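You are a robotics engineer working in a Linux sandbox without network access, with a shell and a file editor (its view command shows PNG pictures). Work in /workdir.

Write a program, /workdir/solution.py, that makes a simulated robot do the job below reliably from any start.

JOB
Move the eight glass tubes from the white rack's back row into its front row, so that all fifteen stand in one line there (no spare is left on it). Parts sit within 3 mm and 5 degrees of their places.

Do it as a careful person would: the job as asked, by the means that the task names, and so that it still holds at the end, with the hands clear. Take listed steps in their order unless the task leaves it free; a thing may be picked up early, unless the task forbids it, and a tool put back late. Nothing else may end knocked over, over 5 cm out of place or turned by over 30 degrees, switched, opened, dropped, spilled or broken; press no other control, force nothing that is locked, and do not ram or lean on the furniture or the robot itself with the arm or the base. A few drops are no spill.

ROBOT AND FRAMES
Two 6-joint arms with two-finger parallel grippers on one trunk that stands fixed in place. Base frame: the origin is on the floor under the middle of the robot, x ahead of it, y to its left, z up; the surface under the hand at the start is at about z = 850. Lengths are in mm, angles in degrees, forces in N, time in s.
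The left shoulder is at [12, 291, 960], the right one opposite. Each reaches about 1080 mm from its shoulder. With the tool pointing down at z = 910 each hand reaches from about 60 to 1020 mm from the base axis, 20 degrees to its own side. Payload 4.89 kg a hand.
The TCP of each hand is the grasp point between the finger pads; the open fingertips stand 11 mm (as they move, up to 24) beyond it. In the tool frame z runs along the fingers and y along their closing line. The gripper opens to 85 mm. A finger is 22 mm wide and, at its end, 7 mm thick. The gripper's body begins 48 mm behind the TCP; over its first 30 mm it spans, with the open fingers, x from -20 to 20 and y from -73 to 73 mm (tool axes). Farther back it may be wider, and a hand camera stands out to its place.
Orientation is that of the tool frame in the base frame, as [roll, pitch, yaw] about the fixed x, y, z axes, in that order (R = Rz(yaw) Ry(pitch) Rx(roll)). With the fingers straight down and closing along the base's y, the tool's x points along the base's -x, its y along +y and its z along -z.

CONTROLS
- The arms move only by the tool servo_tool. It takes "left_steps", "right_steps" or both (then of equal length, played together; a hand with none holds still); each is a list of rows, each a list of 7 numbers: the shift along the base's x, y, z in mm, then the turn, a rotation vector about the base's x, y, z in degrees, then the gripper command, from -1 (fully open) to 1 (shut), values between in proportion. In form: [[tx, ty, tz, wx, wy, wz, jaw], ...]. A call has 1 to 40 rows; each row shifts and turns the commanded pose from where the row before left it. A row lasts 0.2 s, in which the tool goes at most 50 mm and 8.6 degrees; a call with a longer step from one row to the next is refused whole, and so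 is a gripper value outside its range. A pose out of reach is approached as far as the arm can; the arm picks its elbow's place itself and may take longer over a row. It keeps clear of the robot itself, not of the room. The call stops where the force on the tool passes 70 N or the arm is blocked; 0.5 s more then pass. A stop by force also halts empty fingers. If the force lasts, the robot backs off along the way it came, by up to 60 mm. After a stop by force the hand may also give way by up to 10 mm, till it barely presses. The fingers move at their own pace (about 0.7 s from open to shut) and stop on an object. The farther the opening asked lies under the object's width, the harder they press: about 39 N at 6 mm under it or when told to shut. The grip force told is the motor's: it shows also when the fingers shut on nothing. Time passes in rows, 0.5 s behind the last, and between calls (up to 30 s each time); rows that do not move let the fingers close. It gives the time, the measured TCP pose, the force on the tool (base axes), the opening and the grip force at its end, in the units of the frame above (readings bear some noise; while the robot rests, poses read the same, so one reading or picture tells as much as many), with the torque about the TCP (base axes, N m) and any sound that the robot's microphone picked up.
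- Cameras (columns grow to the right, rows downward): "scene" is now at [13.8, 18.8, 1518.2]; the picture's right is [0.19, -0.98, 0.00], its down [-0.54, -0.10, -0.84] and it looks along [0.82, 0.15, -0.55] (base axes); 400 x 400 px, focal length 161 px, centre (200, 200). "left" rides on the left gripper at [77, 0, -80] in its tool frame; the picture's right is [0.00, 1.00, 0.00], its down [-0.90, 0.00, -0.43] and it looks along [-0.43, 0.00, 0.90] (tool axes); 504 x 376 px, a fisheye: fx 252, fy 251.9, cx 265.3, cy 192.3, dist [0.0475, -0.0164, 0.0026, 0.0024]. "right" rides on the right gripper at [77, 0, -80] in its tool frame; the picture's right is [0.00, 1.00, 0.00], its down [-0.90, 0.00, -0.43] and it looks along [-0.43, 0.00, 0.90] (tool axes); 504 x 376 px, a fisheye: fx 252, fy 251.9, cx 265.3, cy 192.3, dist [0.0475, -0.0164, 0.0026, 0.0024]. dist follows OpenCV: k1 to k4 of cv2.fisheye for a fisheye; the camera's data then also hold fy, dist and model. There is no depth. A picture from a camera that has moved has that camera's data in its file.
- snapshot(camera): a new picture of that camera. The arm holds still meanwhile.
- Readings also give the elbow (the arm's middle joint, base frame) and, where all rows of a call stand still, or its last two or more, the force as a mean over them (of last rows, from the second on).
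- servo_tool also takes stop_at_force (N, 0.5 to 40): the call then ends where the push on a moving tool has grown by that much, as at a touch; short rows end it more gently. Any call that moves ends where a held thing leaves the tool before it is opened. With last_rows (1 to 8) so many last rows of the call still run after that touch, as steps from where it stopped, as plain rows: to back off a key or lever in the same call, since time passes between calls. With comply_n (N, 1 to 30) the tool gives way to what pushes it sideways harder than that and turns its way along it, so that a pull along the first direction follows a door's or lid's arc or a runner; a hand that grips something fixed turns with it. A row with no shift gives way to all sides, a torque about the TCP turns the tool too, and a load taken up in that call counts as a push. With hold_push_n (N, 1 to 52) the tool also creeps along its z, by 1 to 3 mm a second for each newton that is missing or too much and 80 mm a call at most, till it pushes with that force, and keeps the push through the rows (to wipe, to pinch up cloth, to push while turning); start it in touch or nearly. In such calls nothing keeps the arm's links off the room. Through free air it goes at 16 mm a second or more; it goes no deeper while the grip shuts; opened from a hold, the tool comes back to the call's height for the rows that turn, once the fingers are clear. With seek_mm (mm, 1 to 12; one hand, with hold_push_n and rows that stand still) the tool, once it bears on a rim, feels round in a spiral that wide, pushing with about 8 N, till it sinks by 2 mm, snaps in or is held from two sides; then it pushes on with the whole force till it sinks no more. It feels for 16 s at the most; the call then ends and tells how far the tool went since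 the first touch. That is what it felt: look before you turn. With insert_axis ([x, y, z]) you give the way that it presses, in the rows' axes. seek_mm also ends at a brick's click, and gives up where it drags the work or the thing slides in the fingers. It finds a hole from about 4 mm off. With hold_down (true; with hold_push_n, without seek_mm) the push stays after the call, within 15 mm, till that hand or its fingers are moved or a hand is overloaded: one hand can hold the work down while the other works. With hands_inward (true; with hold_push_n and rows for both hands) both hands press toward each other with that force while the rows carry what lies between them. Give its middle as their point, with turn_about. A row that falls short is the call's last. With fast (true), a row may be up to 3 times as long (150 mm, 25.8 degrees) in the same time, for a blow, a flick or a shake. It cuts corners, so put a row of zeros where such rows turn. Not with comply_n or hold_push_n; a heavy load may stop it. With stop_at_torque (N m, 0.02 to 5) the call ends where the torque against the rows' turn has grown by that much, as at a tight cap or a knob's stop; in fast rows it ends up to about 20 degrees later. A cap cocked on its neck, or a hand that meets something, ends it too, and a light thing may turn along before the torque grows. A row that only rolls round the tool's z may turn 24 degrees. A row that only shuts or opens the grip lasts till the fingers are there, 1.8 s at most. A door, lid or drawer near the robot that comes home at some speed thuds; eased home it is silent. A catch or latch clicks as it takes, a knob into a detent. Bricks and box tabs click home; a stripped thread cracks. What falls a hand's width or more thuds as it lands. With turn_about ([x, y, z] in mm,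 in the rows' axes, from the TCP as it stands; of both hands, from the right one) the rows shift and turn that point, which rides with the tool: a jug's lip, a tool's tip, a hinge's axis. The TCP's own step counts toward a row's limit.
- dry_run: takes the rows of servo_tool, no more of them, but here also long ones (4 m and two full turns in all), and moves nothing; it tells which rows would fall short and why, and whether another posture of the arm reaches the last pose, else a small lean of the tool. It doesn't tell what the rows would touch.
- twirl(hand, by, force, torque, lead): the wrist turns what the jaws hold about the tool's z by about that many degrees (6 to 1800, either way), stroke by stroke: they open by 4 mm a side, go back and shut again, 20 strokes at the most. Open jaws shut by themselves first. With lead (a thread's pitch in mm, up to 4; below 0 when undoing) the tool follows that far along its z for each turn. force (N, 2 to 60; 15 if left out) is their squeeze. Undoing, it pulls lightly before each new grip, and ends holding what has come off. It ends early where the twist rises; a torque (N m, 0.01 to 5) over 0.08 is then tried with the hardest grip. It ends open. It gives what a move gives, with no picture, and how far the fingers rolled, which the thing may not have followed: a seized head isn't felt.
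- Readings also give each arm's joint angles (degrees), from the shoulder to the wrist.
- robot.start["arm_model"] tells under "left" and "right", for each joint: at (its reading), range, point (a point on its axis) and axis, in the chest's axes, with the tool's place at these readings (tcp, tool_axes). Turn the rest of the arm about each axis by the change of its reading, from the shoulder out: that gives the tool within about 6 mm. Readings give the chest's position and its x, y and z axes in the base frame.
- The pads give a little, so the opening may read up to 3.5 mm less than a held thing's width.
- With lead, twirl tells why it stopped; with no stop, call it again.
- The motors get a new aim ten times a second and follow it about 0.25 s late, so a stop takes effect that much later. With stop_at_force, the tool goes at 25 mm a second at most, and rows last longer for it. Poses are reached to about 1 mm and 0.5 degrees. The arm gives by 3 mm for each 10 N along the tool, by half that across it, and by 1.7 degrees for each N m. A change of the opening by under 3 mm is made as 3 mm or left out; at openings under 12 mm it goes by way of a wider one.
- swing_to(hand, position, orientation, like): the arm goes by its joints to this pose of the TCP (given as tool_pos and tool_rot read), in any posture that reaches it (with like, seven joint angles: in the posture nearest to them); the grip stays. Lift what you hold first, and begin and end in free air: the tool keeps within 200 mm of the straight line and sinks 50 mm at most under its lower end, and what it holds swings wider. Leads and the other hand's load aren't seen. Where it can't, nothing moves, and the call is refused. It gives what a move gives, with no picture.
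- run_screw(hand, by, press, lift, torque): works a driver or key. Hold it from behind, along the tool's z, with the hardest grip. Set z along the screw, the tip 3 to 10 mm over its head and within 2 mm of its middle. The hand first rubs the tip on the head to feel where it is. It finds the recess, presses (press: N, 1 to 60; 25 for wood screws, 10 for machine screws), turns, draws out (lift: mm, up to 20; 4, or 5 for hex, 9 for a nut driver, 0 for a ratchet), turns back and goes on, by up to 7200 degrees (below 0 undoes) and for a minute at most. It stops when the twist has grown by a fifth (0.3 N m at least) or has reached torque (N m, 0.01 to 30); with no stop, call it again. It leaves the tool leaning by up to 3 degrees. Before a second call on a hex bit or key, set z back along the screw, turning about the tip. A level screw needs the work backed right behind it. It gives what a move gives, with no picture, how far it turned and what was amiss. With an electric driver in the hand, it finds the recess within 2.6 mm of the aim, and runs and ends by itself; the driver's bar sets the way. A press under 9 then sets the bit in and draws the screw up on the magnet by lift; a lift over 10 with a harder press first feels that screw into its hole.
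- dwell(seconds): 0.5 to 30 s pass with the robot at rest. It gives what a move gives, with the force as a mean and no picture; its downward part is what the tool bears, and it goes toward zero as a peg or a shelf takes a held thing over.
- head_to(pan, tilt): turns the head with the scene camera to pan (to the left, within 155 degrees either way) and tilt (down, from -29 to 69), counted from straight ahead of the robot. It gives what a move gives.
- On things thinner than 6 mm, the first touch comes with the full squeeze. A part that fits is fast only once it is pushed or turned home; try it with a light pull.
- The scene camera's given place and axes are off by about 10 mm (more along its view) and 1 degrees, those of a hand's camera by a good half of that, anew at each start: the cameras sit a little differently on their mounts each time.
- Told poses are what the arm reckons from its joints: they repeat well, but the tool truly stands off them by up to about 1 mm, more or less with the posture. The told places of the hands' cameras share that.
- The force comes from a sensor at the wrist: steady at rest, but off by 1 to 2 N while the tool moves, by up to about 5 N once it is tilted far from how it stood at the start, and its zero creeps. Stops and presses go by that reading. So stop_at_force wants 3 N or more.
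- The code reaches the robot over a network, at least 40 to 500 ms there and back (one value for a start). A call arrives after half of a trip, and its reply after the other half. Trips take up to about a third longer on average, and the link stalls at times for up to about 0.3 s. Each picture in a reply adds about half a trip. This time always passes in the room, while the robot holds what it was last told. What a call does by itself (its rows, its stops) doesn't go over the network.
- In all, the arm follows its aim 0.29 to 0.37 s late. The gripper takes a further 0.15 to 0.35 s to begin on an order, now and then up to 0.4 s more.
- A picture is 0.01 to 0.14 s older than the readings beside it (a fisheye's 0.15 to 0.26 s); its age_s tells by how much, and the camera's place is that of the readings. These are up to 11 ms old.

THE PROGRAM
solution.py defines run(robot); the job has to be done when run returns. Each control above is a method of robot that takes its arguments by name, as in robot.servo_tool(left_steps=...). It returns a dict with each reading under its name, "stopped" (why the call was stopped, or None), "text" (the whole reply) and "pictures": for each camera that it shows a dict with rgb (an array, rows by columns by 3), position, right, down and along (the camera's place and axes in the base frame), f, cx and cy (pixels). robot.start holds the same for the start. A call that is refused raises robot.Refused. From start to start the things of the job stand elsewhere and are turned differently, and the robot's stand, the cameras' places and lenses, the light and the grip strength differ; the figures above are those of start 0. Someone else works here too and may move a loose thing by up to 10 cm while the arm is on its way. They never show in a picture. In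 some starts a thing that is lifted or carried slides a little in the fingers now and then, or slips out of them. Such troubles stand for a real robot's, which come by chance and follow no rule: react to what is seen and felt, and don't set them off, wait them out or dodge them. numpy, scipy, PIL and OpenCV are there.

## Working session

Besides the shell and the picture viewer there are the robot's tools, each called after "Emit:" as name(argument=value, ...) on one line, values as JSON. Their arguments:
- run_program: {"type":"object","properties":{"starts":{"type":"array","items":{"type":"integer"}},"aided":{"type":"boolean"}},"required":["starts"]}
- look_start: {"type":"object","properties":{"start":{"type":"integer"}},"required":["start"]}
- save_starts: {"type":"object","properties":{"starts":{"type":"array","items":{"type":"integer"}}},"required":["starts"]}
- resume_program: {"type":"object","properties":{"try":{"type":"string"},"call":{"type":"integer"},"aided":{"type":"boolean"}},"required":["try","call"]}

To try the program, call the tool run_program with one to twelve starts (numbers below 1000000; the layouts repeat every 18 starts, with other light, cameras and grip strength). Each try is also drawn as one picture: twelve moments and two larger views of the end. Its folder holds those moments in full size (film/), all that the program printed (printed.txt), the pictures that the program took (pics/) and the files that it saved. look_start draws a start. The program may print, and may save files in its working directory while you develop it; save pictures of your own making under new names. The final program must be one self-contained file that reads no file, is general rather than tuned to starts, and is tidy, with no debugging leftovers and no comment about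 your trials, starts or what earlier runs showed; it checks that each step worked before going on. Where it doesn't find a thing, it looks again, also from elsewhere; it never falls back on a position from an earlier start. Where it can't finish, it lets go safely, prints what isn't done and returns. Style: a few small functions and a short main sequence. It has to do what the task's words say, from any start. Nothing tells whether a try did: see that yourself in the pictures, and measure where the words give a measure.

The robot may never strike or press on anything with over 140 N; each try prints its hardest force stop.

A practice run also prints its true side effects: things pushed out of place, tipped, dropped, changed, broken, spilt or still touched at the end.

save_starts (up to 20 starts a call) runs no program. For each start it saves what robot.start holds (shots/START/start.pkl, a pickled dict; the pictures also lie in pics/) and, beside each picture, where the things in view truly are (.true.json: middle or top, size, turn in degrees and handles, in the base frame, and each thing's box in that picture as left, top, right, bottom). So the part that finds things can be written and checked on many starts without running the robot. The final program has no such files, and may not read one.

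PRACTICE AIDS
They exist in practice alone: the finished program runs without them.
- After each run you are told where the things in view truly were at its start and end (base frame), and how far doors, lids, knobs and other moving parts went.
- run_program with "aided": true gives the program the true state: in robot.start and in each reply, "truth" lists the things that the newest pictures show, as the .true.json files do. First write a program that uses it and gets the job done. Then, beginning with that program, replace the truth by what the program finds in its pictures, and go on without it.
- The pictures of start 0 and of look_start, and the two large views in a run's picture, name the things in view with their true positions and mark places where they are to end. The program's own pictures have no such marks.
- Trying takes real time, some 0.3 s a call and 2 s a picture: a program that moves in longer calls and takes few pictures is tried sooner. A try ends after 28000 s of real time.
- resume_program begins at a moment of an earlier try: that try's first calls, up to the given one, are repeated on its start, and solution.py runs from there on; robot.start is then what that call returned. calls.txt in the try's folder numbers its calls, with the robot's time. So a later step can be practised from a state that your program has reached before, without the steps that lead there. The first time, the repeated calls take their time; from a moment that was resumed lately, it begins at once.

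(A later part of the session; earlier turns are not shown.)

Emit:
run_program(starts=[5412,5413,5414,5415,5416,5417,5418,5419,5420,5421,5422,5423])

```text
start 5412: the program ran to its end; ended at 312 s after 180 calls; force stops 0; side effects: none; picture: runs/020_start5412/film.png
truly, at the start (base frame, mm): glass test tube middle [747.0, 56.0, 937.0], turned -90.0 degrees; glass test tube middle [747.0, 41.0, 937.0], turned -90.0 degrees; glass test tube middle [747.0, 26.0, 937.0], turned -90.0 degrees; glass test tube middle [747.0, 11.0, 937.0], turned -90.0 degrees; glass test tube middle [747.0, -4.0, 937.0], turned -90.0 degrees; glass test tube middle [747.0, -20.0, 937.0], turned -90.0 degrees; glass test tube middle [747.0, -35.0, 937.0], turned -90.0 degrees; glass test tube middle [682.0, -65.0, 937.0], turned -90.0 degrees; glass test tube middle [682.0, -96.0, 937.0], turned -90.0 degrees; glass test tube middle [682.0, -111.0, 937.0], turned -90.0 degrees; glass test tube middle [682.0, -126.0, 937.0], turned -90.0 degrees; glass test tube middle [682.0, -142.0, 937.0], turned -90.0 degrees; glass test tube middle [682.0, -156.0, 937.0], turned -90.0 degrees; glass test tube middle [746.0, 367.0, 905.0], turned -62.0 degrees; tube stopper middle [712.0, 379.0, 957.0], turned -62.0 degrees; tube stopper middle [700.0, 402.0, 957.0], turned -62.0 degrees
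truly, at the end (base frame, mm): glass test tube middle [682.0, -50.0, 937.0], turned -90.0 degrees; glass test tube middle [681.0, -34.0, 937.0], turned -90.0 degrees; glass test tube middle [680.0, -19.0, 937.0], turned -90.0 degrees; glass test tube middle [681.0, -4.0, 937.0], turned -89.0 degrees; glass test tube middle [681.0, 11.0, 937.0], turned -89.0 degrees; glass test tube middle [681.0, 27.0, 937.0], turned -90.0 degrees; glass test tube middle [681.0, 41.0, 937.0], turned -90.0 degrees; glass test tube middle [680.0, 57.0, 937.0], turned -90.0 degrees; glass test tube middle [682.0, -65.0, 937.0], turned -90.0 degrees; glass test tube middle [682.0, -80.0, 937.0], turned -90.0 degrees; glass test tube middle [682.0, -95.0, 937.0], turned -90.0 degrees; glass test tube middle [682.0, -110.0, 937.0], turned -90.0 degrees; glass test tube middle [682.0, -125.0, 937.0], turned -90.0 degrees; glass test tube middle [682.0, -141.0, 937.0], turned -90.0 degrees; glass test tube middle [683.0, -156.0, 937.0], turned -90.0 degrees; glass test tube middle [722.0, 413.0, 905.0], turned -62.0 degrees
Done: all fifteen tubes stand in the front row.

start 5413: the program ran to its end; ended at 283 s after 174 calls; force stops 0; side effects: none; picture: runs/020_start5413/film.png
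truly, at the start (base frame, mm): glass test tube middle [747.0, 106.0, 937.0], turned -90.0 degrees; glass test tube middle [747.0, 91.0, 937.0], turned -90.0 degrees; glass test tube middle [747.0, 76.0, 937.0], turned -90.0 degrees; glass test tube middle [747.0, 61.0, 937.0], turned -90.0 degrees; glass test tube middle [747.0, 46.0, 937.0], turned -90.0 degrees; glass test tube middle [747.0, 30.0, 937.0], turned -90.0 degrees; glass test tube middle [747.0, 15.0, 937.0], turned -90.0 degrees; glass test tube middle [747.0, 0.0, 937.0], turned -90.0 degrees; glass test tube middle [682.0, -15.0, 937.0], turned -90.0 degrees; glass test tube middle [682.0, -31.0, 937.0], turned -90.0 degrees; glass test tube middle [682.0, -46.0, 937.0], turned -90.0 degrees; glass test tube middle [682.0, -61.0, 937.0], turned -90.0 degrees; glass test tube middle [682.0, -76.0, 937.0], turned -90.0 degrees; glass test tube middle [682.0, -92.0, 937.0], turned -90.0 degrees; glass test tube middle [682.0, -106.0, 937.0], turned -90.0 degrees; glass test tube middle [712.0, 539.0, 905.0], turned -80.0 degrees
truly, at the end (base frame, mm): glass test tube middle [682.0, 1.0, 937.0], turned -90.0 degrees; glass test tube middle [681.0, 16.0, 937.0], turned -89.0 degrees; glass test tube middle [682.0, 31.0, 937.0], turned -90.0 degrees; glass test tube middle [682.0, 47.0, 937.0], turned -89.0 degrees; glass test tube middle [682.0, 61.0, 937.0], turned -89.0 degrees; glass test tube middle [681.0, 77.0, 937.0], turned -90.0 degrees; glass test tube middle [680.0, 92.0, 937.0], turned -90.0 degrees; glass test tube middle [681.0, 107.0, 937.0], turned -90.0 degrees; glass test tube middle [682.0, -14.0, 937.0], turned -90.0 degrees; glass test tube middle [682.0, -30.0, 937.0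], turned -90.0 degrees; glass test tube middle [682.0, -45.0, 937.0], turned -90.0 degrees; glass test tube middle [682.0, -60.0, 937.0], turned -90.0 degrees; glass test tube middle [682.0, -75.0, 937.0], turned -90.0 degrees; glass test tube middle [682.0, -90.0, 937.0], turned -90.0 degrees; glass test tube middle [682.0, -106.0, 937.0], turned -90.0 degrees; glass test tube middle [712.0, 539.0, 905.0], turned -80.0 degrees
Done: all fifteen tubes stand in the front row.

start 5414: the program ran to its end; ended at 318 s after 182 calls; force stops 0; side effects: none; picture: runs/020_start5414/film.png
truly, at the start (base frame, mm): glass test tube middle [747.0, 106.0, 937.0], turned -90.0 degrees; glass test tube middle [747.0, 91.0, 937.0], turned -90.0 degrees; glass test tube middle [747.0, 76.0, 937.0], turned -90.0 degrees; glass test tube middle [747.0, 61.0, 937.0], turned -90.0 degrees; glass test tube middle [747.0, 46.0, 937.0], turned -90.0 degrees; glass test tube middle [747.0, 30.0, 937.0], turned -90.0 degrees; glass test tube middle [747.0, 15.0, 937.0], turned -90.0 degrees; glass test tube middle [747.0, 0.0, 937.0], turned -90.0 degrees; glass test tube middle [682.0, -15.0, 937.0], turned -90.0 degrees; glass test tube middle [682.0, -31.0, 937.0], turned -90.0 degrees; glass test tube middle [682.0, -46.0, 937.0], turned -90.0 degrees; glass test tube middle [682.0, -61.0, 937.0], turned -90.0 degrees; glass test tube middle [682.0, -76.0, 937.0], turned -90.0 degrees; glass test tube middle [682.0, -92.0, 937.0], turned -90.0 degrees; glass test tube middle [682.0, -106.0, 937.0], turned -90.0 degrees; glass test tube middle [756.0, 393.0, 905.0], turned -88.0 degrees
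truly, at the end (base frame, mm): glass test tube middle [682.0, 0.0, 937.0], turned -90.0 degrees; glass test tube middle [682.0, 15.0, 937.0], turned -90.0 degrees; glass test tube middle [681.0, 30.0, 937.0], turned -90.0 degrees; glass test tube middle [682.0, 46.0, 937.0], turned -89.0 degrees; glass test tube middle [682.0, 61.0, 937.0], turned -90.0 degrees; glass test tube middle [682.0, 76.0, 937.0], turned -90.0 degrees; glass test tube middle [682.0, 90.0, 937.0], turned -90.0 degrees; glass test tube middle [681.0, 106.0, 937.0], turned -90.0 degrees; glass test tube middle [682.0, -15.0, 937.0], turned -90.0 degrees; glass test tube middle [682.0, -30.0, 937.0], turned -90.0 degrees; glass test tube middle [682.0, -46.0, 937.0], turned -90.0 degrees; glass test tube middle [682.0, -61.0, 937.0], turned -90.0 degrees; glass test tube middle [682.0, -76.0, 937.0], turned -90.0 degrees; glass test tube middle [682.0, -91.0, 937.0], turned -90.0 degrees; glass test tube middle [683.0, -106.0, 937.0], turned -90.0 degrees; glass test tube middle [754.0, 446.0, 905.0], turned -88.0 degrees
Done: all fifteen tubes stand in the front row.

start 5415: the program ran to its end; ended at 310 s after 172 calls; force stops 0; side effects: none; picture: runs/020_start5415/film.png
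truly, at the start (base frame, mm): glass test tube middle [847.0, 56.0, 937.0], turned -90.0 degrees; glass test tube middle [847.0, 41.0, 937.0], turned -90.0 degrees; glass test tube middle [847.0, 26.0, 937.0], turned -90.0 degrees; glass test tube middle [847.0, 11.0, 937.0], turned -90.0 degrees; glass test tube middle [847.0, -4.0, 937.0], turned -90.0 degrees; glass test tube middle [782.0, -96.0, 937.0], turned -90.0 degrees; glass test tube middle [782.0, -111.0, 937.0], turned -90.0 degrees; glass test tube middle [782.0, -126.0, 937.0], turned -90.0 degrees; glass test tube middle [782.0, -142.0, 937.0], turned -90.0 degrees; glass test tube middle [782.0, -156.0, 937.0], turned -90.0 degrees; glass test tube middle [802.0, 460.0, 905.0], turned -94.0 degrees; glass test tube middle [798.0, 408.0, 905.0], turned -94.0 degrees; blank tube middle [769.0, 358.0, 905.0], turned -94.0 degrees; tube stopper middle [775.0, 437.0, 957.0], turned -94.0 degrees; sample tube middle [773.0, 410.0, 905.0], turned -94.0 degrees; tube stopper middle [777.0, 463.0, 957.0], turned -94.0 degrees
truly, at the end (base frame, mm): glass test tube middle [781.0, -51.0, 937.0], turned -90.0 degrees; glass test tube middle [782.0, -35.0, 937.0], turned -90.0 degrees; glass test tube middle [782.0, -20.0, 937.0], turned -90.0 degrees; glass test tube middle [781.0, -4.0, 937.0], turned -90.0 degrees; glass test tube middle [781.0, 11.0, 937.0], turned -90.0 degrees; glass test tube middle [781.0, 26.0, 937.0], turned -90.0 degrees; glass test tube middle [781.0, 41.0, 937.0], turned -89.0 degrees; glass test tube middle [780.0, 56.0, 937.0], turned -89.0 degrees; glass test tube middle [782.0, -65.0, 937.0], turned -90.0 degrees; glass test tube middle [782.0, -80.0, 937.0], turned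 -90.0 degrees; glass test tube middle [782.0, -95.0, 937.0], turned -90.0 degrees; glass test tube middle [782.0, -111.0, 937.0], turned -90.0 degrees; glass test tube middle [782.0, -126.0, 937.0], turned -90.0 degrees; glass test tube middle [782.0, -141.0, 937.0], turned -90.0 degrees; glass test tube middle [783.0, -156.0, 937.0], turned -90.0 degrees; glass test tube middle [802.0, 460.0, 905.0], turned -94.0 degrees
Done: all fifteen tubes stand in the front row.

start 5416: the program ran to its end; ended at 292 s after 174 calls; force stops 0; side effects: none; picture: runs/020_start5416/film.png
truly, at the start (base frame, mm): glass test tube middle [797.0, 106.0, 937.0], turned -90.0 degrees; glass test tube middle [797.0, 91.0, 937.0], turned -90.0 degrees; glass test tube middle [797.0, 76.0, 937.0], turned -90.0 degrees; glass test tube middle [797.0, 61.0, 937.0], turned -90.0 degrees; glass test tube middle [732.0, -15.0, 937.0], turned -90.0 degrees; glass test tube middle [732.0, -31.0, 937.0], turned -90.0 degrees; glass test tube middle [732.0, -46.0, 937.0], turned -90.0 degrees; glass test tube middle [732.0, -61.0, 937.0], turned -90.0 degrees; glass test tube middle [732.0, -76.0, 937.0], turned -90.0 degrees; glass test tube middle [732.0, -92.0, 937.0], turned -90.0 degrees; glass test tube middle [732.0, -106.0, 937.0], turned -90.0 degrees; glass test tube middle [783.0, 484.0, 905.0], turned -98.0 degrees; glass test tube middle [776.0, 433.0, 905.0], turned -98.0 degrees; blank tube middle [744.0, 385.0, 905.0], turned -98.0 degrees; tube stopper middle [755.0, 463.0, 957.0], turned -98.0 degrees; tube stopper middle [758.0, 489.0, 957.0], turned -98.0 degrees
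truly, at the end (base frame, mm): glass test tube middle [732.0, 1.0, 937.0], turned -90.0 degrees; glass test tube middle [732.0, 16.0, 937.0], turned -90.0 degrees; glass test tube middle [732.0, 31.0, 937.0], turned -90.0 degrees; glass test tube middle [731.0, 46.0, 937.0], turned -89.0 degrees; glass test tube middle [730.0, 61.0, 937.0], turned -88.0 degrees; glass test tube middle [730.0, 76.0, 937.0], turned -90.0 degrees; glass test tube middle [730.0, 92.0, 937.0], turned -90.0 degrees; glass test tube middle [731.0, 107.0, 937.0], turned -89.0 degrees; glass test tube middle [732.0, -15.0, 937.0], turned -90.0 degrees; glass test tube middle [732.0, -30.0, 937.0], turned -90.0 degrees; glass test tube middle [732.0, -45.0, 937.0], turned -90.0 degrees; glass test tube middle [732.0, -60.0, 937.0], turned -90.0 degrees; glass test tube middle [732.0, -75.0, 937.0], turned -90.0 degrees; glass test tube middle [733.0, -91.0, 937.0], turned -90.0 degrees; glass test tube middle [733.0, -107.0, 937.0], turned -90.0 degrees; glass test tube middle [783.0, 484.0, 905.0], turned -98.0 degrees
Done: all fifteen tubes stand in the front row.

start 5417: the program ran to its end; ended at 292 s after 178 calls; force stops 0; side effects: none; picture: runs/020_start5417/film.png
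truly, at the start (base frame, mm): glass test tube middle [747.0, 7.0, 937.0], turned -90.0 degrees; glass test tube middle [747.0, -9.0, 937.0], turned -90.0 degrees; glass test tube middle [747.0, -24.0, 937.0], turned -90.0 degrees; glass test tube middle [747.0, -39.0, 937.0], turned -90.0 degrees; glass test tube middle [747.0, -54.0, 937.0], turned -90.0 degrees; glass test tube middle [747.0, -70.0, 937.0], turned -90.0 degrees; glass test tube middle [747.0, -85.0, 937.0], turned -90.0 degrees; glass test tube middle [747.0, -100.0, 937.0], turned -90.0 degrees; glass test tube middle [682.0, -115.0, 937.0], turned -90.0 degrees; glass test tube middle [682.0, -130.0, 937.0], turned -90.0 degrees; glass test tube middle [682.0, -145.0, 937.0], turned -90.0 degrees; glass test tube middle [682.0, -161.0, 937.0], turned -90.0 degrees; glass test tube middle [682.0, -176.0, 937.0], turned -90.0 degrees; glass test tube middle [682.0, -191.0, 937.0], turned -90.0 degrees; glass test tube middle [683.0, -206.0, 937.0], turned -90.0 degrees; glass test tube middle [698.0, 320.0, 905.0], turned -82.0 degrees
truly, at the end (base frame, mm): glass test tube middle [682.0, -99.0, 937.0], turned -90.0 degrees; glass test tube middle [682.0, -84.0, 937.0], turned -90.0 degrees; glass test tube middle [681.0, -69.0, 937.0], turned -90.0 degrees; glass test tube middle [681.0, -54.0, 937.0], turned -89.0 degrees; glass test tube middle [681.0, -39.0, 937.0], turned -90.0 degrees; glass test tube middle [681.0, -23.0, 937.0], turned -90.0 degrees; glass test tube middle [680.0, -8.0, 937.0], turned -90.0 degrees; glass test tube middle [681.0, 7.0, 937.0], turned -90.0 degrees; glass test tube middle [682.0, -115.0, 937.0], turned -90.0 degrees; glass test tube middle [682.0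, -130.0, 937.0], turned -90.0 degrees; glass test tube middle [682.0, -145.0, 937.0], turned -90.0 degrees; glass test tube middle [682.0, -160.0, 937.0], turned -90.0 degrees; glass test tube middle [682.0, -176.0, 937.0], turned -90.0 degrees; glass test tube middle [683.0, -191.0, 937.0], turned -90.0 degrees; glass test tube middle [683.0, -206.0, 937.0], turned -90.0 degrees; glass test tube middle [698.0, 320.0, 905.0], turned -82.0 degrees
Done: all fifteen tubes stand in the front row.

start 5418: the program ran to its end; ended at 294 s after 192 calls; force stops 0; side effects: none; picture: runs/020_start5418/film.png
truly, at the start (base frame, mm): glass test tube middle [797.0, 6.0, 937.0], turned -90.0 degrees; glass test tube middle [797.0, -9.0, 937.0], turned -90.0 degrees; glass test tube middle [797.0, -39.0, 937.0], turned -90.0 degrees; glass test tube middle [797.0, -54.0, 937.0], turned -90.0 degrees; glass test tube middle [797.0, -70.0, 937.0], turned -90.0 degrees; glass test tube middle [797.0, -85.0, 937.0], turned -90.0 degrees; glass test tube middle [797.0, -100.0, 937.0], turned -90.0 degrees; glass test tube middle [732.0, -115.0, 937.0], turned -90.0 degrees; glass test tube middle [732.0, -131.0, 937.0], turned -90.0 degrees; glass test tube middle [732.0, -146.0, 937.0], turned -90.0 degrees; glass test tube middle [732.0, -161.0, 937.0], turned -90.0 degrees; glass test tube middle [732.0, -176.0, 937.0], turned -90.0 degrees; glass test tube middle [732.0, -192.0, 937.0], turned -90.0 degrees; glass test tube middle [732.0, -206.0, 937.0], turned -90.0 degrees; glass test tube middle [783.0, 432.0, 905.0], turned -113.0 degrees; glass test tube middle [762.0, 385.0, 905.0], turned -113.0 degrees
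truly, at the end (base frame, mm): glass test tube middle [732.0, -100.0, 937.0], turned -90.0 degrees; glass test tube middle [732.0, -84.0, 937.0], turned -90.0 degrees; glass test tube middle [732.0, -69.0, 937.0], turned -90.0 degrees; glass test tube middle [731.0, -54.0, 937.0], turned -90.0 degrees; glass test tube middle [731.0, -39.0, 937.0], turned -91.0 degrees; glass test tube middle [731.0, -24.0, 937.0], turned -90.0 degrees; glass test tube middle [730.0, -8.0, 937.0], turned -89.0 degrees; glass test tube middle [731.0, 7.0, 937.0], turned -90.0 degrees; glass test tube middle [732.0, -115.0, 937.0], turned -90.0 degrees; glass test tube middle [732.0, -130.0, 937.0], turned -90.0 degrees; glass test tube middle [732.0, -145.0, 937.0], turned -90.0 degrees; glass test tube middle [732.0, -161.0, 937.0], turned -90.0 degrees; glass test tube middle [732.0, -176.0, 937.0], turned -90.0 degrees; glass test tube middle [732.0, -191.0, 937.0], turned -90.0 degrees; glass test tube middle [732.0, -206.0, 937.0], turned -90.0 degrees; glass test tube middle [783.0, 432.0, 905.0], turned -113.0 degrees
Done: all fifteen tubes stand in the front row.

start 5419: the program ran to its end; ended at 291 s after 176 calls; force stops 0; side effects: none; picture: runs/020_start5419/film.png
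truly, at the start (base frame, mm): glass test tube middle [697.0, 57.0, 937.0], turned -90.0 degrees; glass test tube middle [697.0, 41.0, 937.0], turned -90.0 degrees; glass test tube middle [697.0, 26.0, 937.0], turned -90.0 degrees; glass test tube middle [697.0, 11.0, 937.0], turned -90.0 degrees; glass test tube middle [697.0, -4.0, 937.0], turned -90.0 degrees; glass test tube middle [697.0, -20.0, 937.0], turned -90.0 degrees; glass test tube middle [697.0, -35.0, 937.0], turned -90.0 degrees; glass test tube middle [697.0, -50.0, 937.0], turned -90.0 degrees; glass test tube middle [632.0, -65.0, 937.0], turned -90.0 degrees; glass test tube middle [632.0, -80.0, 937.0], turned -90.0 degrees; glass test tube middle [632.0, -95.0, 937.0], turned -90.0 degrees; glass test tube middle [632.0, -111.0, 937.0], turned -90.0 degrees; glass test tube middle [632.0, -126.0, 937.0], turned -90.0 degrees; glass test tube middle [632.0, -141.0, 937.0], turned -90.0 degrees; glass test tube middle [633.0, -156.0, 937.0], turned -90.0 degrees; glass test tube middle [685.0, 497.0, 905.0], turned -85.0 degrees
truly, at the end (base frame, mm): glass test tube middle [632.0, -49.0, 937.0], turned -89.0 degrees; glass test tube middle [631.0, -34.0, 937.0], turned -89.0 degrees; glass test tube middle [630.0, -19.0, 937.0], turned -90.0 degrees; glass test tube middle [632.0, -4.0, 937.0], turned -88.0 degrees; glass test tube middle [632.0, 12.0, 937.0], turned -90.0 degrees; glass test tube middle [631.0, 27.0, 937.0], turned -89.0 degrees; glass test tube middle [631.0, 42.0, 937.0], turned -90.0 degrees; glass test tube middle [631.0, 57.0, 937.0], turned -89.0 degrees; glass test tube middle [632.0, -64.0, 937.0], turned -90.0 degrees; glass test tube middle [632.0, -80.0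, 937.0], turned -90.0 degrees; glass test tube middle [632.0, -95.0, 937.0], turned -90.0 degrees; glass test tube middle [632.0, -110.0, 937.0], turned -90.0 degrees; glass test tube middle [632.0, -125.0, 937.0], turned -90.0 degrees; glass test tube middle [633.0, -141.0, 937.0], turned -90.0 degrees; glass test tube middle [633.0, -156.0, 937.0], turned -90.0 degrees; glass test tube middle [685.0, 497.0, 905.0], turned -85.0 degrees
Done: all fifteen tubes stand in the front row.

start 5420: the program ran to its end; ended at 336 s after 192 calls; force stops 0; side effects: none; picture: runs/020_start5420/film.png
truly, at the start (base frame, mm): glass test tube middle [847.0, 7.0, 937.0], turned -90.0 degrees; glass test tube middle [847.0, -9.0, 937.0], turned -90.0 degrees; glass test tube middle [847.0, -24.0, 937.0], turned -90.0 degrees; glass test tube middle [847.0, -39.0, 937.0], turned -90.0 degrees; glass test tube middle [847.0, -54.0, 937.0], turned -90.0 degrees; glass test tube middle [847.0, -70.0, 937.0], turned -90.0 degrees; glass test tube middle [847.0, -85.0, 937.0], turned -90.0 degrees; glass test tube middle [847.0, -100.0, 937.0], turned -90.0 degrees; glass test tube middle [782.0, -115.0, 937.0], turned -90.0 degrees; glass test tube middle [782.0, -130.0, 937.0], turned -90.0 degrees; glass test tube middle [782.0, -145.0, 937.0], turned -90.0 degrees; glass test tube middle [782.0, -161.0, 937.0], turned -90.0 degrees; glass test tube middle [782.0, -176.0, 937.0], turned -90.0 degrees; glass test tube middle [782.0, -191.0, 937.0], turned -90.0 degrees; glass test tube middle [783.0, -206.0, 937.0], turned -90.0 degrees; glass test tube middle [846.0, 368.0, 905.0], turned -64.0 degrees
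truly, at the end (base frame, mm): glass test tube middle [780.0, -99.0, 937.0], turned -90.0 degrees; glass test tube middle [780.0, -84.0, 937.0], turned -90.0 degrees; glass test tube middle [780.0, -67.0, 937.0], turned -90.0 degrees; glass test tube middle [781.0, -53.0, 937.0], turned -90.0 degrees; glass test tube middle [780.0, -37.0, 937.0], turned -90.0 degrees; glass test tube middle [780.0, -22.0, 937.0], turned -90.0 degrees; glass test tube middle [780.0, -7.0, 937.0], turned -90.0 degrees; glass test tube middle [780.0, 9.0, 937.0], turned -90.0 degrees; glass test tube middle [782.0, -113.0, 937.0], turned -90.0 degrees; glass test tube middle [782.0, -128.0, 937.0], turned -90.0 degrees; glass test tube middle [782.0, -144.0, 937.0], turned -90.0 degrees; glass test tube middle [782.0, -159.0, 937.0], turned -90.0 degrees; glass test tube middle [782.0, -174.0, 937.0], turned -90.0 degrees; glass test tube middle [782.0, -189.0, 937.0], turned -90.0 degrees; glass test tube middle [782.0, -204.0, 937.0], turned -90.0 degrees; glass test tube middle [823.0, 415.0, 905.0], turned -64.0 degrees
Done: all fifteen tubes stand in the front row.

start 5421: the program ran to its end; ended at 286 s after 178 calls; force stops 0; side effects: none; picture: runs/020_start5421/film.png
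truly, at the start (base frame, mm): glass test tube middle [747.0, 106.0, 937.0], turned -90.0 degrees; glass test tube middle [747.0, 91.0, 937.0], turned -90.0 degrees; glass test tube middle [747.0, 76.0, 937.0], turned -90.0 degrees; glass test tube middle [747.0, 61.0, 937.0], turned -90.0 degrees; glass test tube middle [747.0, 46.0, 937.0], turned -90.0 degrees; glass test tube middle [747.0, 30.0, 937.0], turned -90.0 degrees; glass test tube middle [747.0, 15.0, 937.0], turned -90.0 degrees; glass test tube middle [747.0, 0.0, 937.0], turned -90.0 degrees; glass test tube middle [682.0, -15.0, 937.0], turned -90.0 degrees; glass test tube middle [682.0, -31.0, 937.0], turned -90.0 degrees; glass test tube middle [682.0, -46.0, 937.0], turned -90.0 degrees; glass test tube middle [682.0, -61.0, 937.0], turned -90.0 degrees; glass test tube middle [682.0, -76.0, 937.0], turned -90.0 degrees; glass test tube middle [682.0, -92.0, 937.0], turned -90.0 degrees; glass test tube middle [682.0, -106.0, 937.0], turned -90.0 degrees; glass test tube middle [783.0, 528.0, 905.0], turned -92.0 degrees
truly, at the end (base frame, mm): glass test tube middle [680.0, 0.0, 937.0], turned -90.0 degrees; glass test tube middle [680.0, 15.0, 937.0], turned -90.0 degrees; glass test tube middle [681.0, 31.0, 937.0], turned -89.0 degrees; glass test tube middle [680.0, 45.0, 937.0], turned -89.0 degrees; glass test tube middle [681.0, 61.0, 937.0], turned -90.0 degrees; glass test tube middle [681.0, 76.0, 937.0], turned -90.0 degrees; glass test tube middle [681.0, 91.0, 937.0], turned -90.0 degrees; glass test tube middle [681.0, 106.0, 937.0], turned -89.0 degrees; glass test tube middle [682.0, -15.0, 937.0], turned -90.0 degrees; glass test tube middle [682.0, -30.0, 937.0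], turned -90.0 degrees; glass test tube middle [682.0, -45.0, 937.0], turned -90.0 degrees; glass test tube middle [682.0, -61.0, 937.0], turned -90.0 degrees; glass test tube middle [682.0, -76.0, 937.0], turned -90.0 degrees; glass test tube middle [682.0, -91.0, 937.0], turned -90.0 degrees; glass test tube middle [682.0, -106.0, 937.0], turned -90.0 degrees; glass test tube middle [783.0, 528.0, 905.0], turned -92.0 degrees
Done: all fifteen tubes stand in the front row.

start 5422: the program ran to its end; ended at 294 s after 172 calls; force stops 0; side effects: none; picture: runs/020_start5422/film.png
truly, at the start (base frame, mm): glass test tube middle [797.0, 106.0, 937.0], turned -90.0 degrees; glass test tube middle [797.0, 91.0, 937.0], turned -90.0 degrees; glass test tube middle [797.0, 76.0, 937.0], turned -90.0 degrees; glass test tube middle [797.0, 61.0, 937.0], turned -90.0 degrees; glass test tube middle [797.0, 46.0, 937.0], turned -90.0 degrees; glass test tube middle [797.0, 30.0, 937.0], turned -90.0 degrees; glass test tube middle [797.0, 15.0, 937.0], turned -90.0 degrees; glass test tube middle [797.0, 0.0, 937.0], turned -90.0 degrees; glass test tube middle [732.0, -15.0, 937.0], turned -90.0 degrees; glass test tube middle [732.0, -31.0, 937.0], turned -90.0 degrees; glass test tube middle [732.0, -46.0, 937.0], turned -90.0 degrees; glass test tube middle [732.0, -61.0, 937.0], turned -90.0 degrees; glass test tube middle [732.0, -76.0, 937.0], turned -90.0 degrees; glass test tube middle [732.0, -92.0, 937.0], turned -90.0 degrees; glass test tube middle [732.0, -106.0, 937.0], turned -90.0 degrees; glass test tube middle [785.0, 395.0, 905.0], turned -117.0 degrees
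truly, at the end (base frame, mm): glass test tube middle [732.0, 1.0, 937.0], turned -90.0 degrees; glass test tube middle [731.0, 16.0, 937.0], turned -90.0 degrees; glass test tube middle [731.0, 31.0, 937.0], turned -90.0 degrees; glass test tube middle [732.0, 46.0, 937.0], turned -90.0 degrees; glass test tube middle [732.0, 62.0, 937.0], turned -90.0 degrees; glass test tube middle [732.0, 77.0, 937.0], turned -90.0 degrees; glass test tube middle [732.0, 92.0, 937.0], turned -90.0 degrees; glass test tube middle [731.0, 107.0, 937.0], turned -90.0 degrees; glass test tube middle [732.0, -14.0, 937.0], turned -90.0 degrees; glass test tube middle [732.0, -29.0, 937.0], turned -90.0 degrees; glass test tube middle [732.0, -45.0, 937.0], turned -90.0 degrees; glass test tube middle [732.0, -60.0, 937.0], turned -90.0 degrees; glass test tube middle [732.0, -75.0, 937.0], turned -90.0 degrees; glass test tube middle [732.0, -91.0, 937.0], turned -90.0 degrees; glass test tube middle [732.0, -105.0, 937.0], turned -90.0 degrees; glass test tube middle [785.0, 395.0, 905.0], turned -117.0 degrees
Done: all fifteen tubes stand in the front row.

start 5423: the program ran to its end; ended at 353 s after 176 calls; force stops 0; side effects: none; picture: runs/020_start5423/film.png
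truly, at the start (base frame, mm): glass test tube middle [847.0, 107.0, 937.0], turned -90.0 degrees; glass test tube middle [847.0, 91.0, 937.0], turned -90.0 degrees; glass test tube middle [847.0, 76.0, 937.0], turned -90.0 degrees; glass test tube middle [847.0, 61.0, 937.0], turned -90.0 degrees; glass test tube middle [847.0, 46.0, 937.0], turned -90.0 degrees; glass test tube middle [847.0, 30.0, 937.0], turned -90.0 degrees; glass test tube middle [847.0, 15.0, 937.0], turned -90.0 degrees; glass test tube middle [847.0, 0.0, 937.0], turned -90.0 degrees; glass test tube middle [782.0, -15.0, 937.0], turned -90.0 degrees; glass test tube middle [782.0, -30.0, 937.0], turned -90.0 degrees; glass test tube middle [782.0, -45.0, 937.0], turned -90.0 degrees; glass test tube middle [782.0, -61.0, 937.0], turned -90.0 degrees; glass test tube middle [782.0, -76.0, 937.0], turned -90.0 degrees; glass test tube middle [782.0, -91.0, 937.0], turned -90.0 degrees; glass test tube middle [783.0, -106.0, 937.0], turned -90.0 degrees; glass test tube middle [885.0, 418.0, 905.0], turned -99.0 degrees
truly, at the end (base frame, mm): glass test tube middle [782.0, 0.0, 937.0], turned -89.0 degrees; glass test tube middle [781.0, 15.0, 937.0], turned -90.0 degrees; glass test tube middle [782.0, 30.0, 937.0], turned -90.0 degrees; glass test tube middle [782.0, 46.0, 937.0], turned -89.0 degrees; glass test tube middle [781.0, 61.0, 937.0], turned -90.0 degrees; glass test tube middle [782.0, 76.0, 937.0], turned -90.0 degrees; glass test tube middle [781.0, 91.0, 937.0], turned -90.0 degrees; glass test tube middle [781.0, 107.0, 937.0], turned -89.0 degrees; glass test tube middle [782.0, -15.0, 937.0], turned -90.0 degrees; glass test tube middle [782.0, -30.0, 937.0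], turned -90.0 degrees; glass test tube middle [782.0, -45.0, 937.0], turned -90.0 degrees; glass test tube middle [782.0, -61.0, 937.0], turned -90.0 degrees; glass test tube middle [782.0, -76.0, 937.0], turned -90.0 degrees; glass test tube middle [783.0, -91.0, 937.0], turned -90.0 degrees; glass test tube middle [783.0, -107.0, 937.0], turned -90.0 degrees; glass test tube middle [877.0, 367.0, 905.0], turned -99.0 degrees
Done: all fifteen tubes stand in the front row.
```

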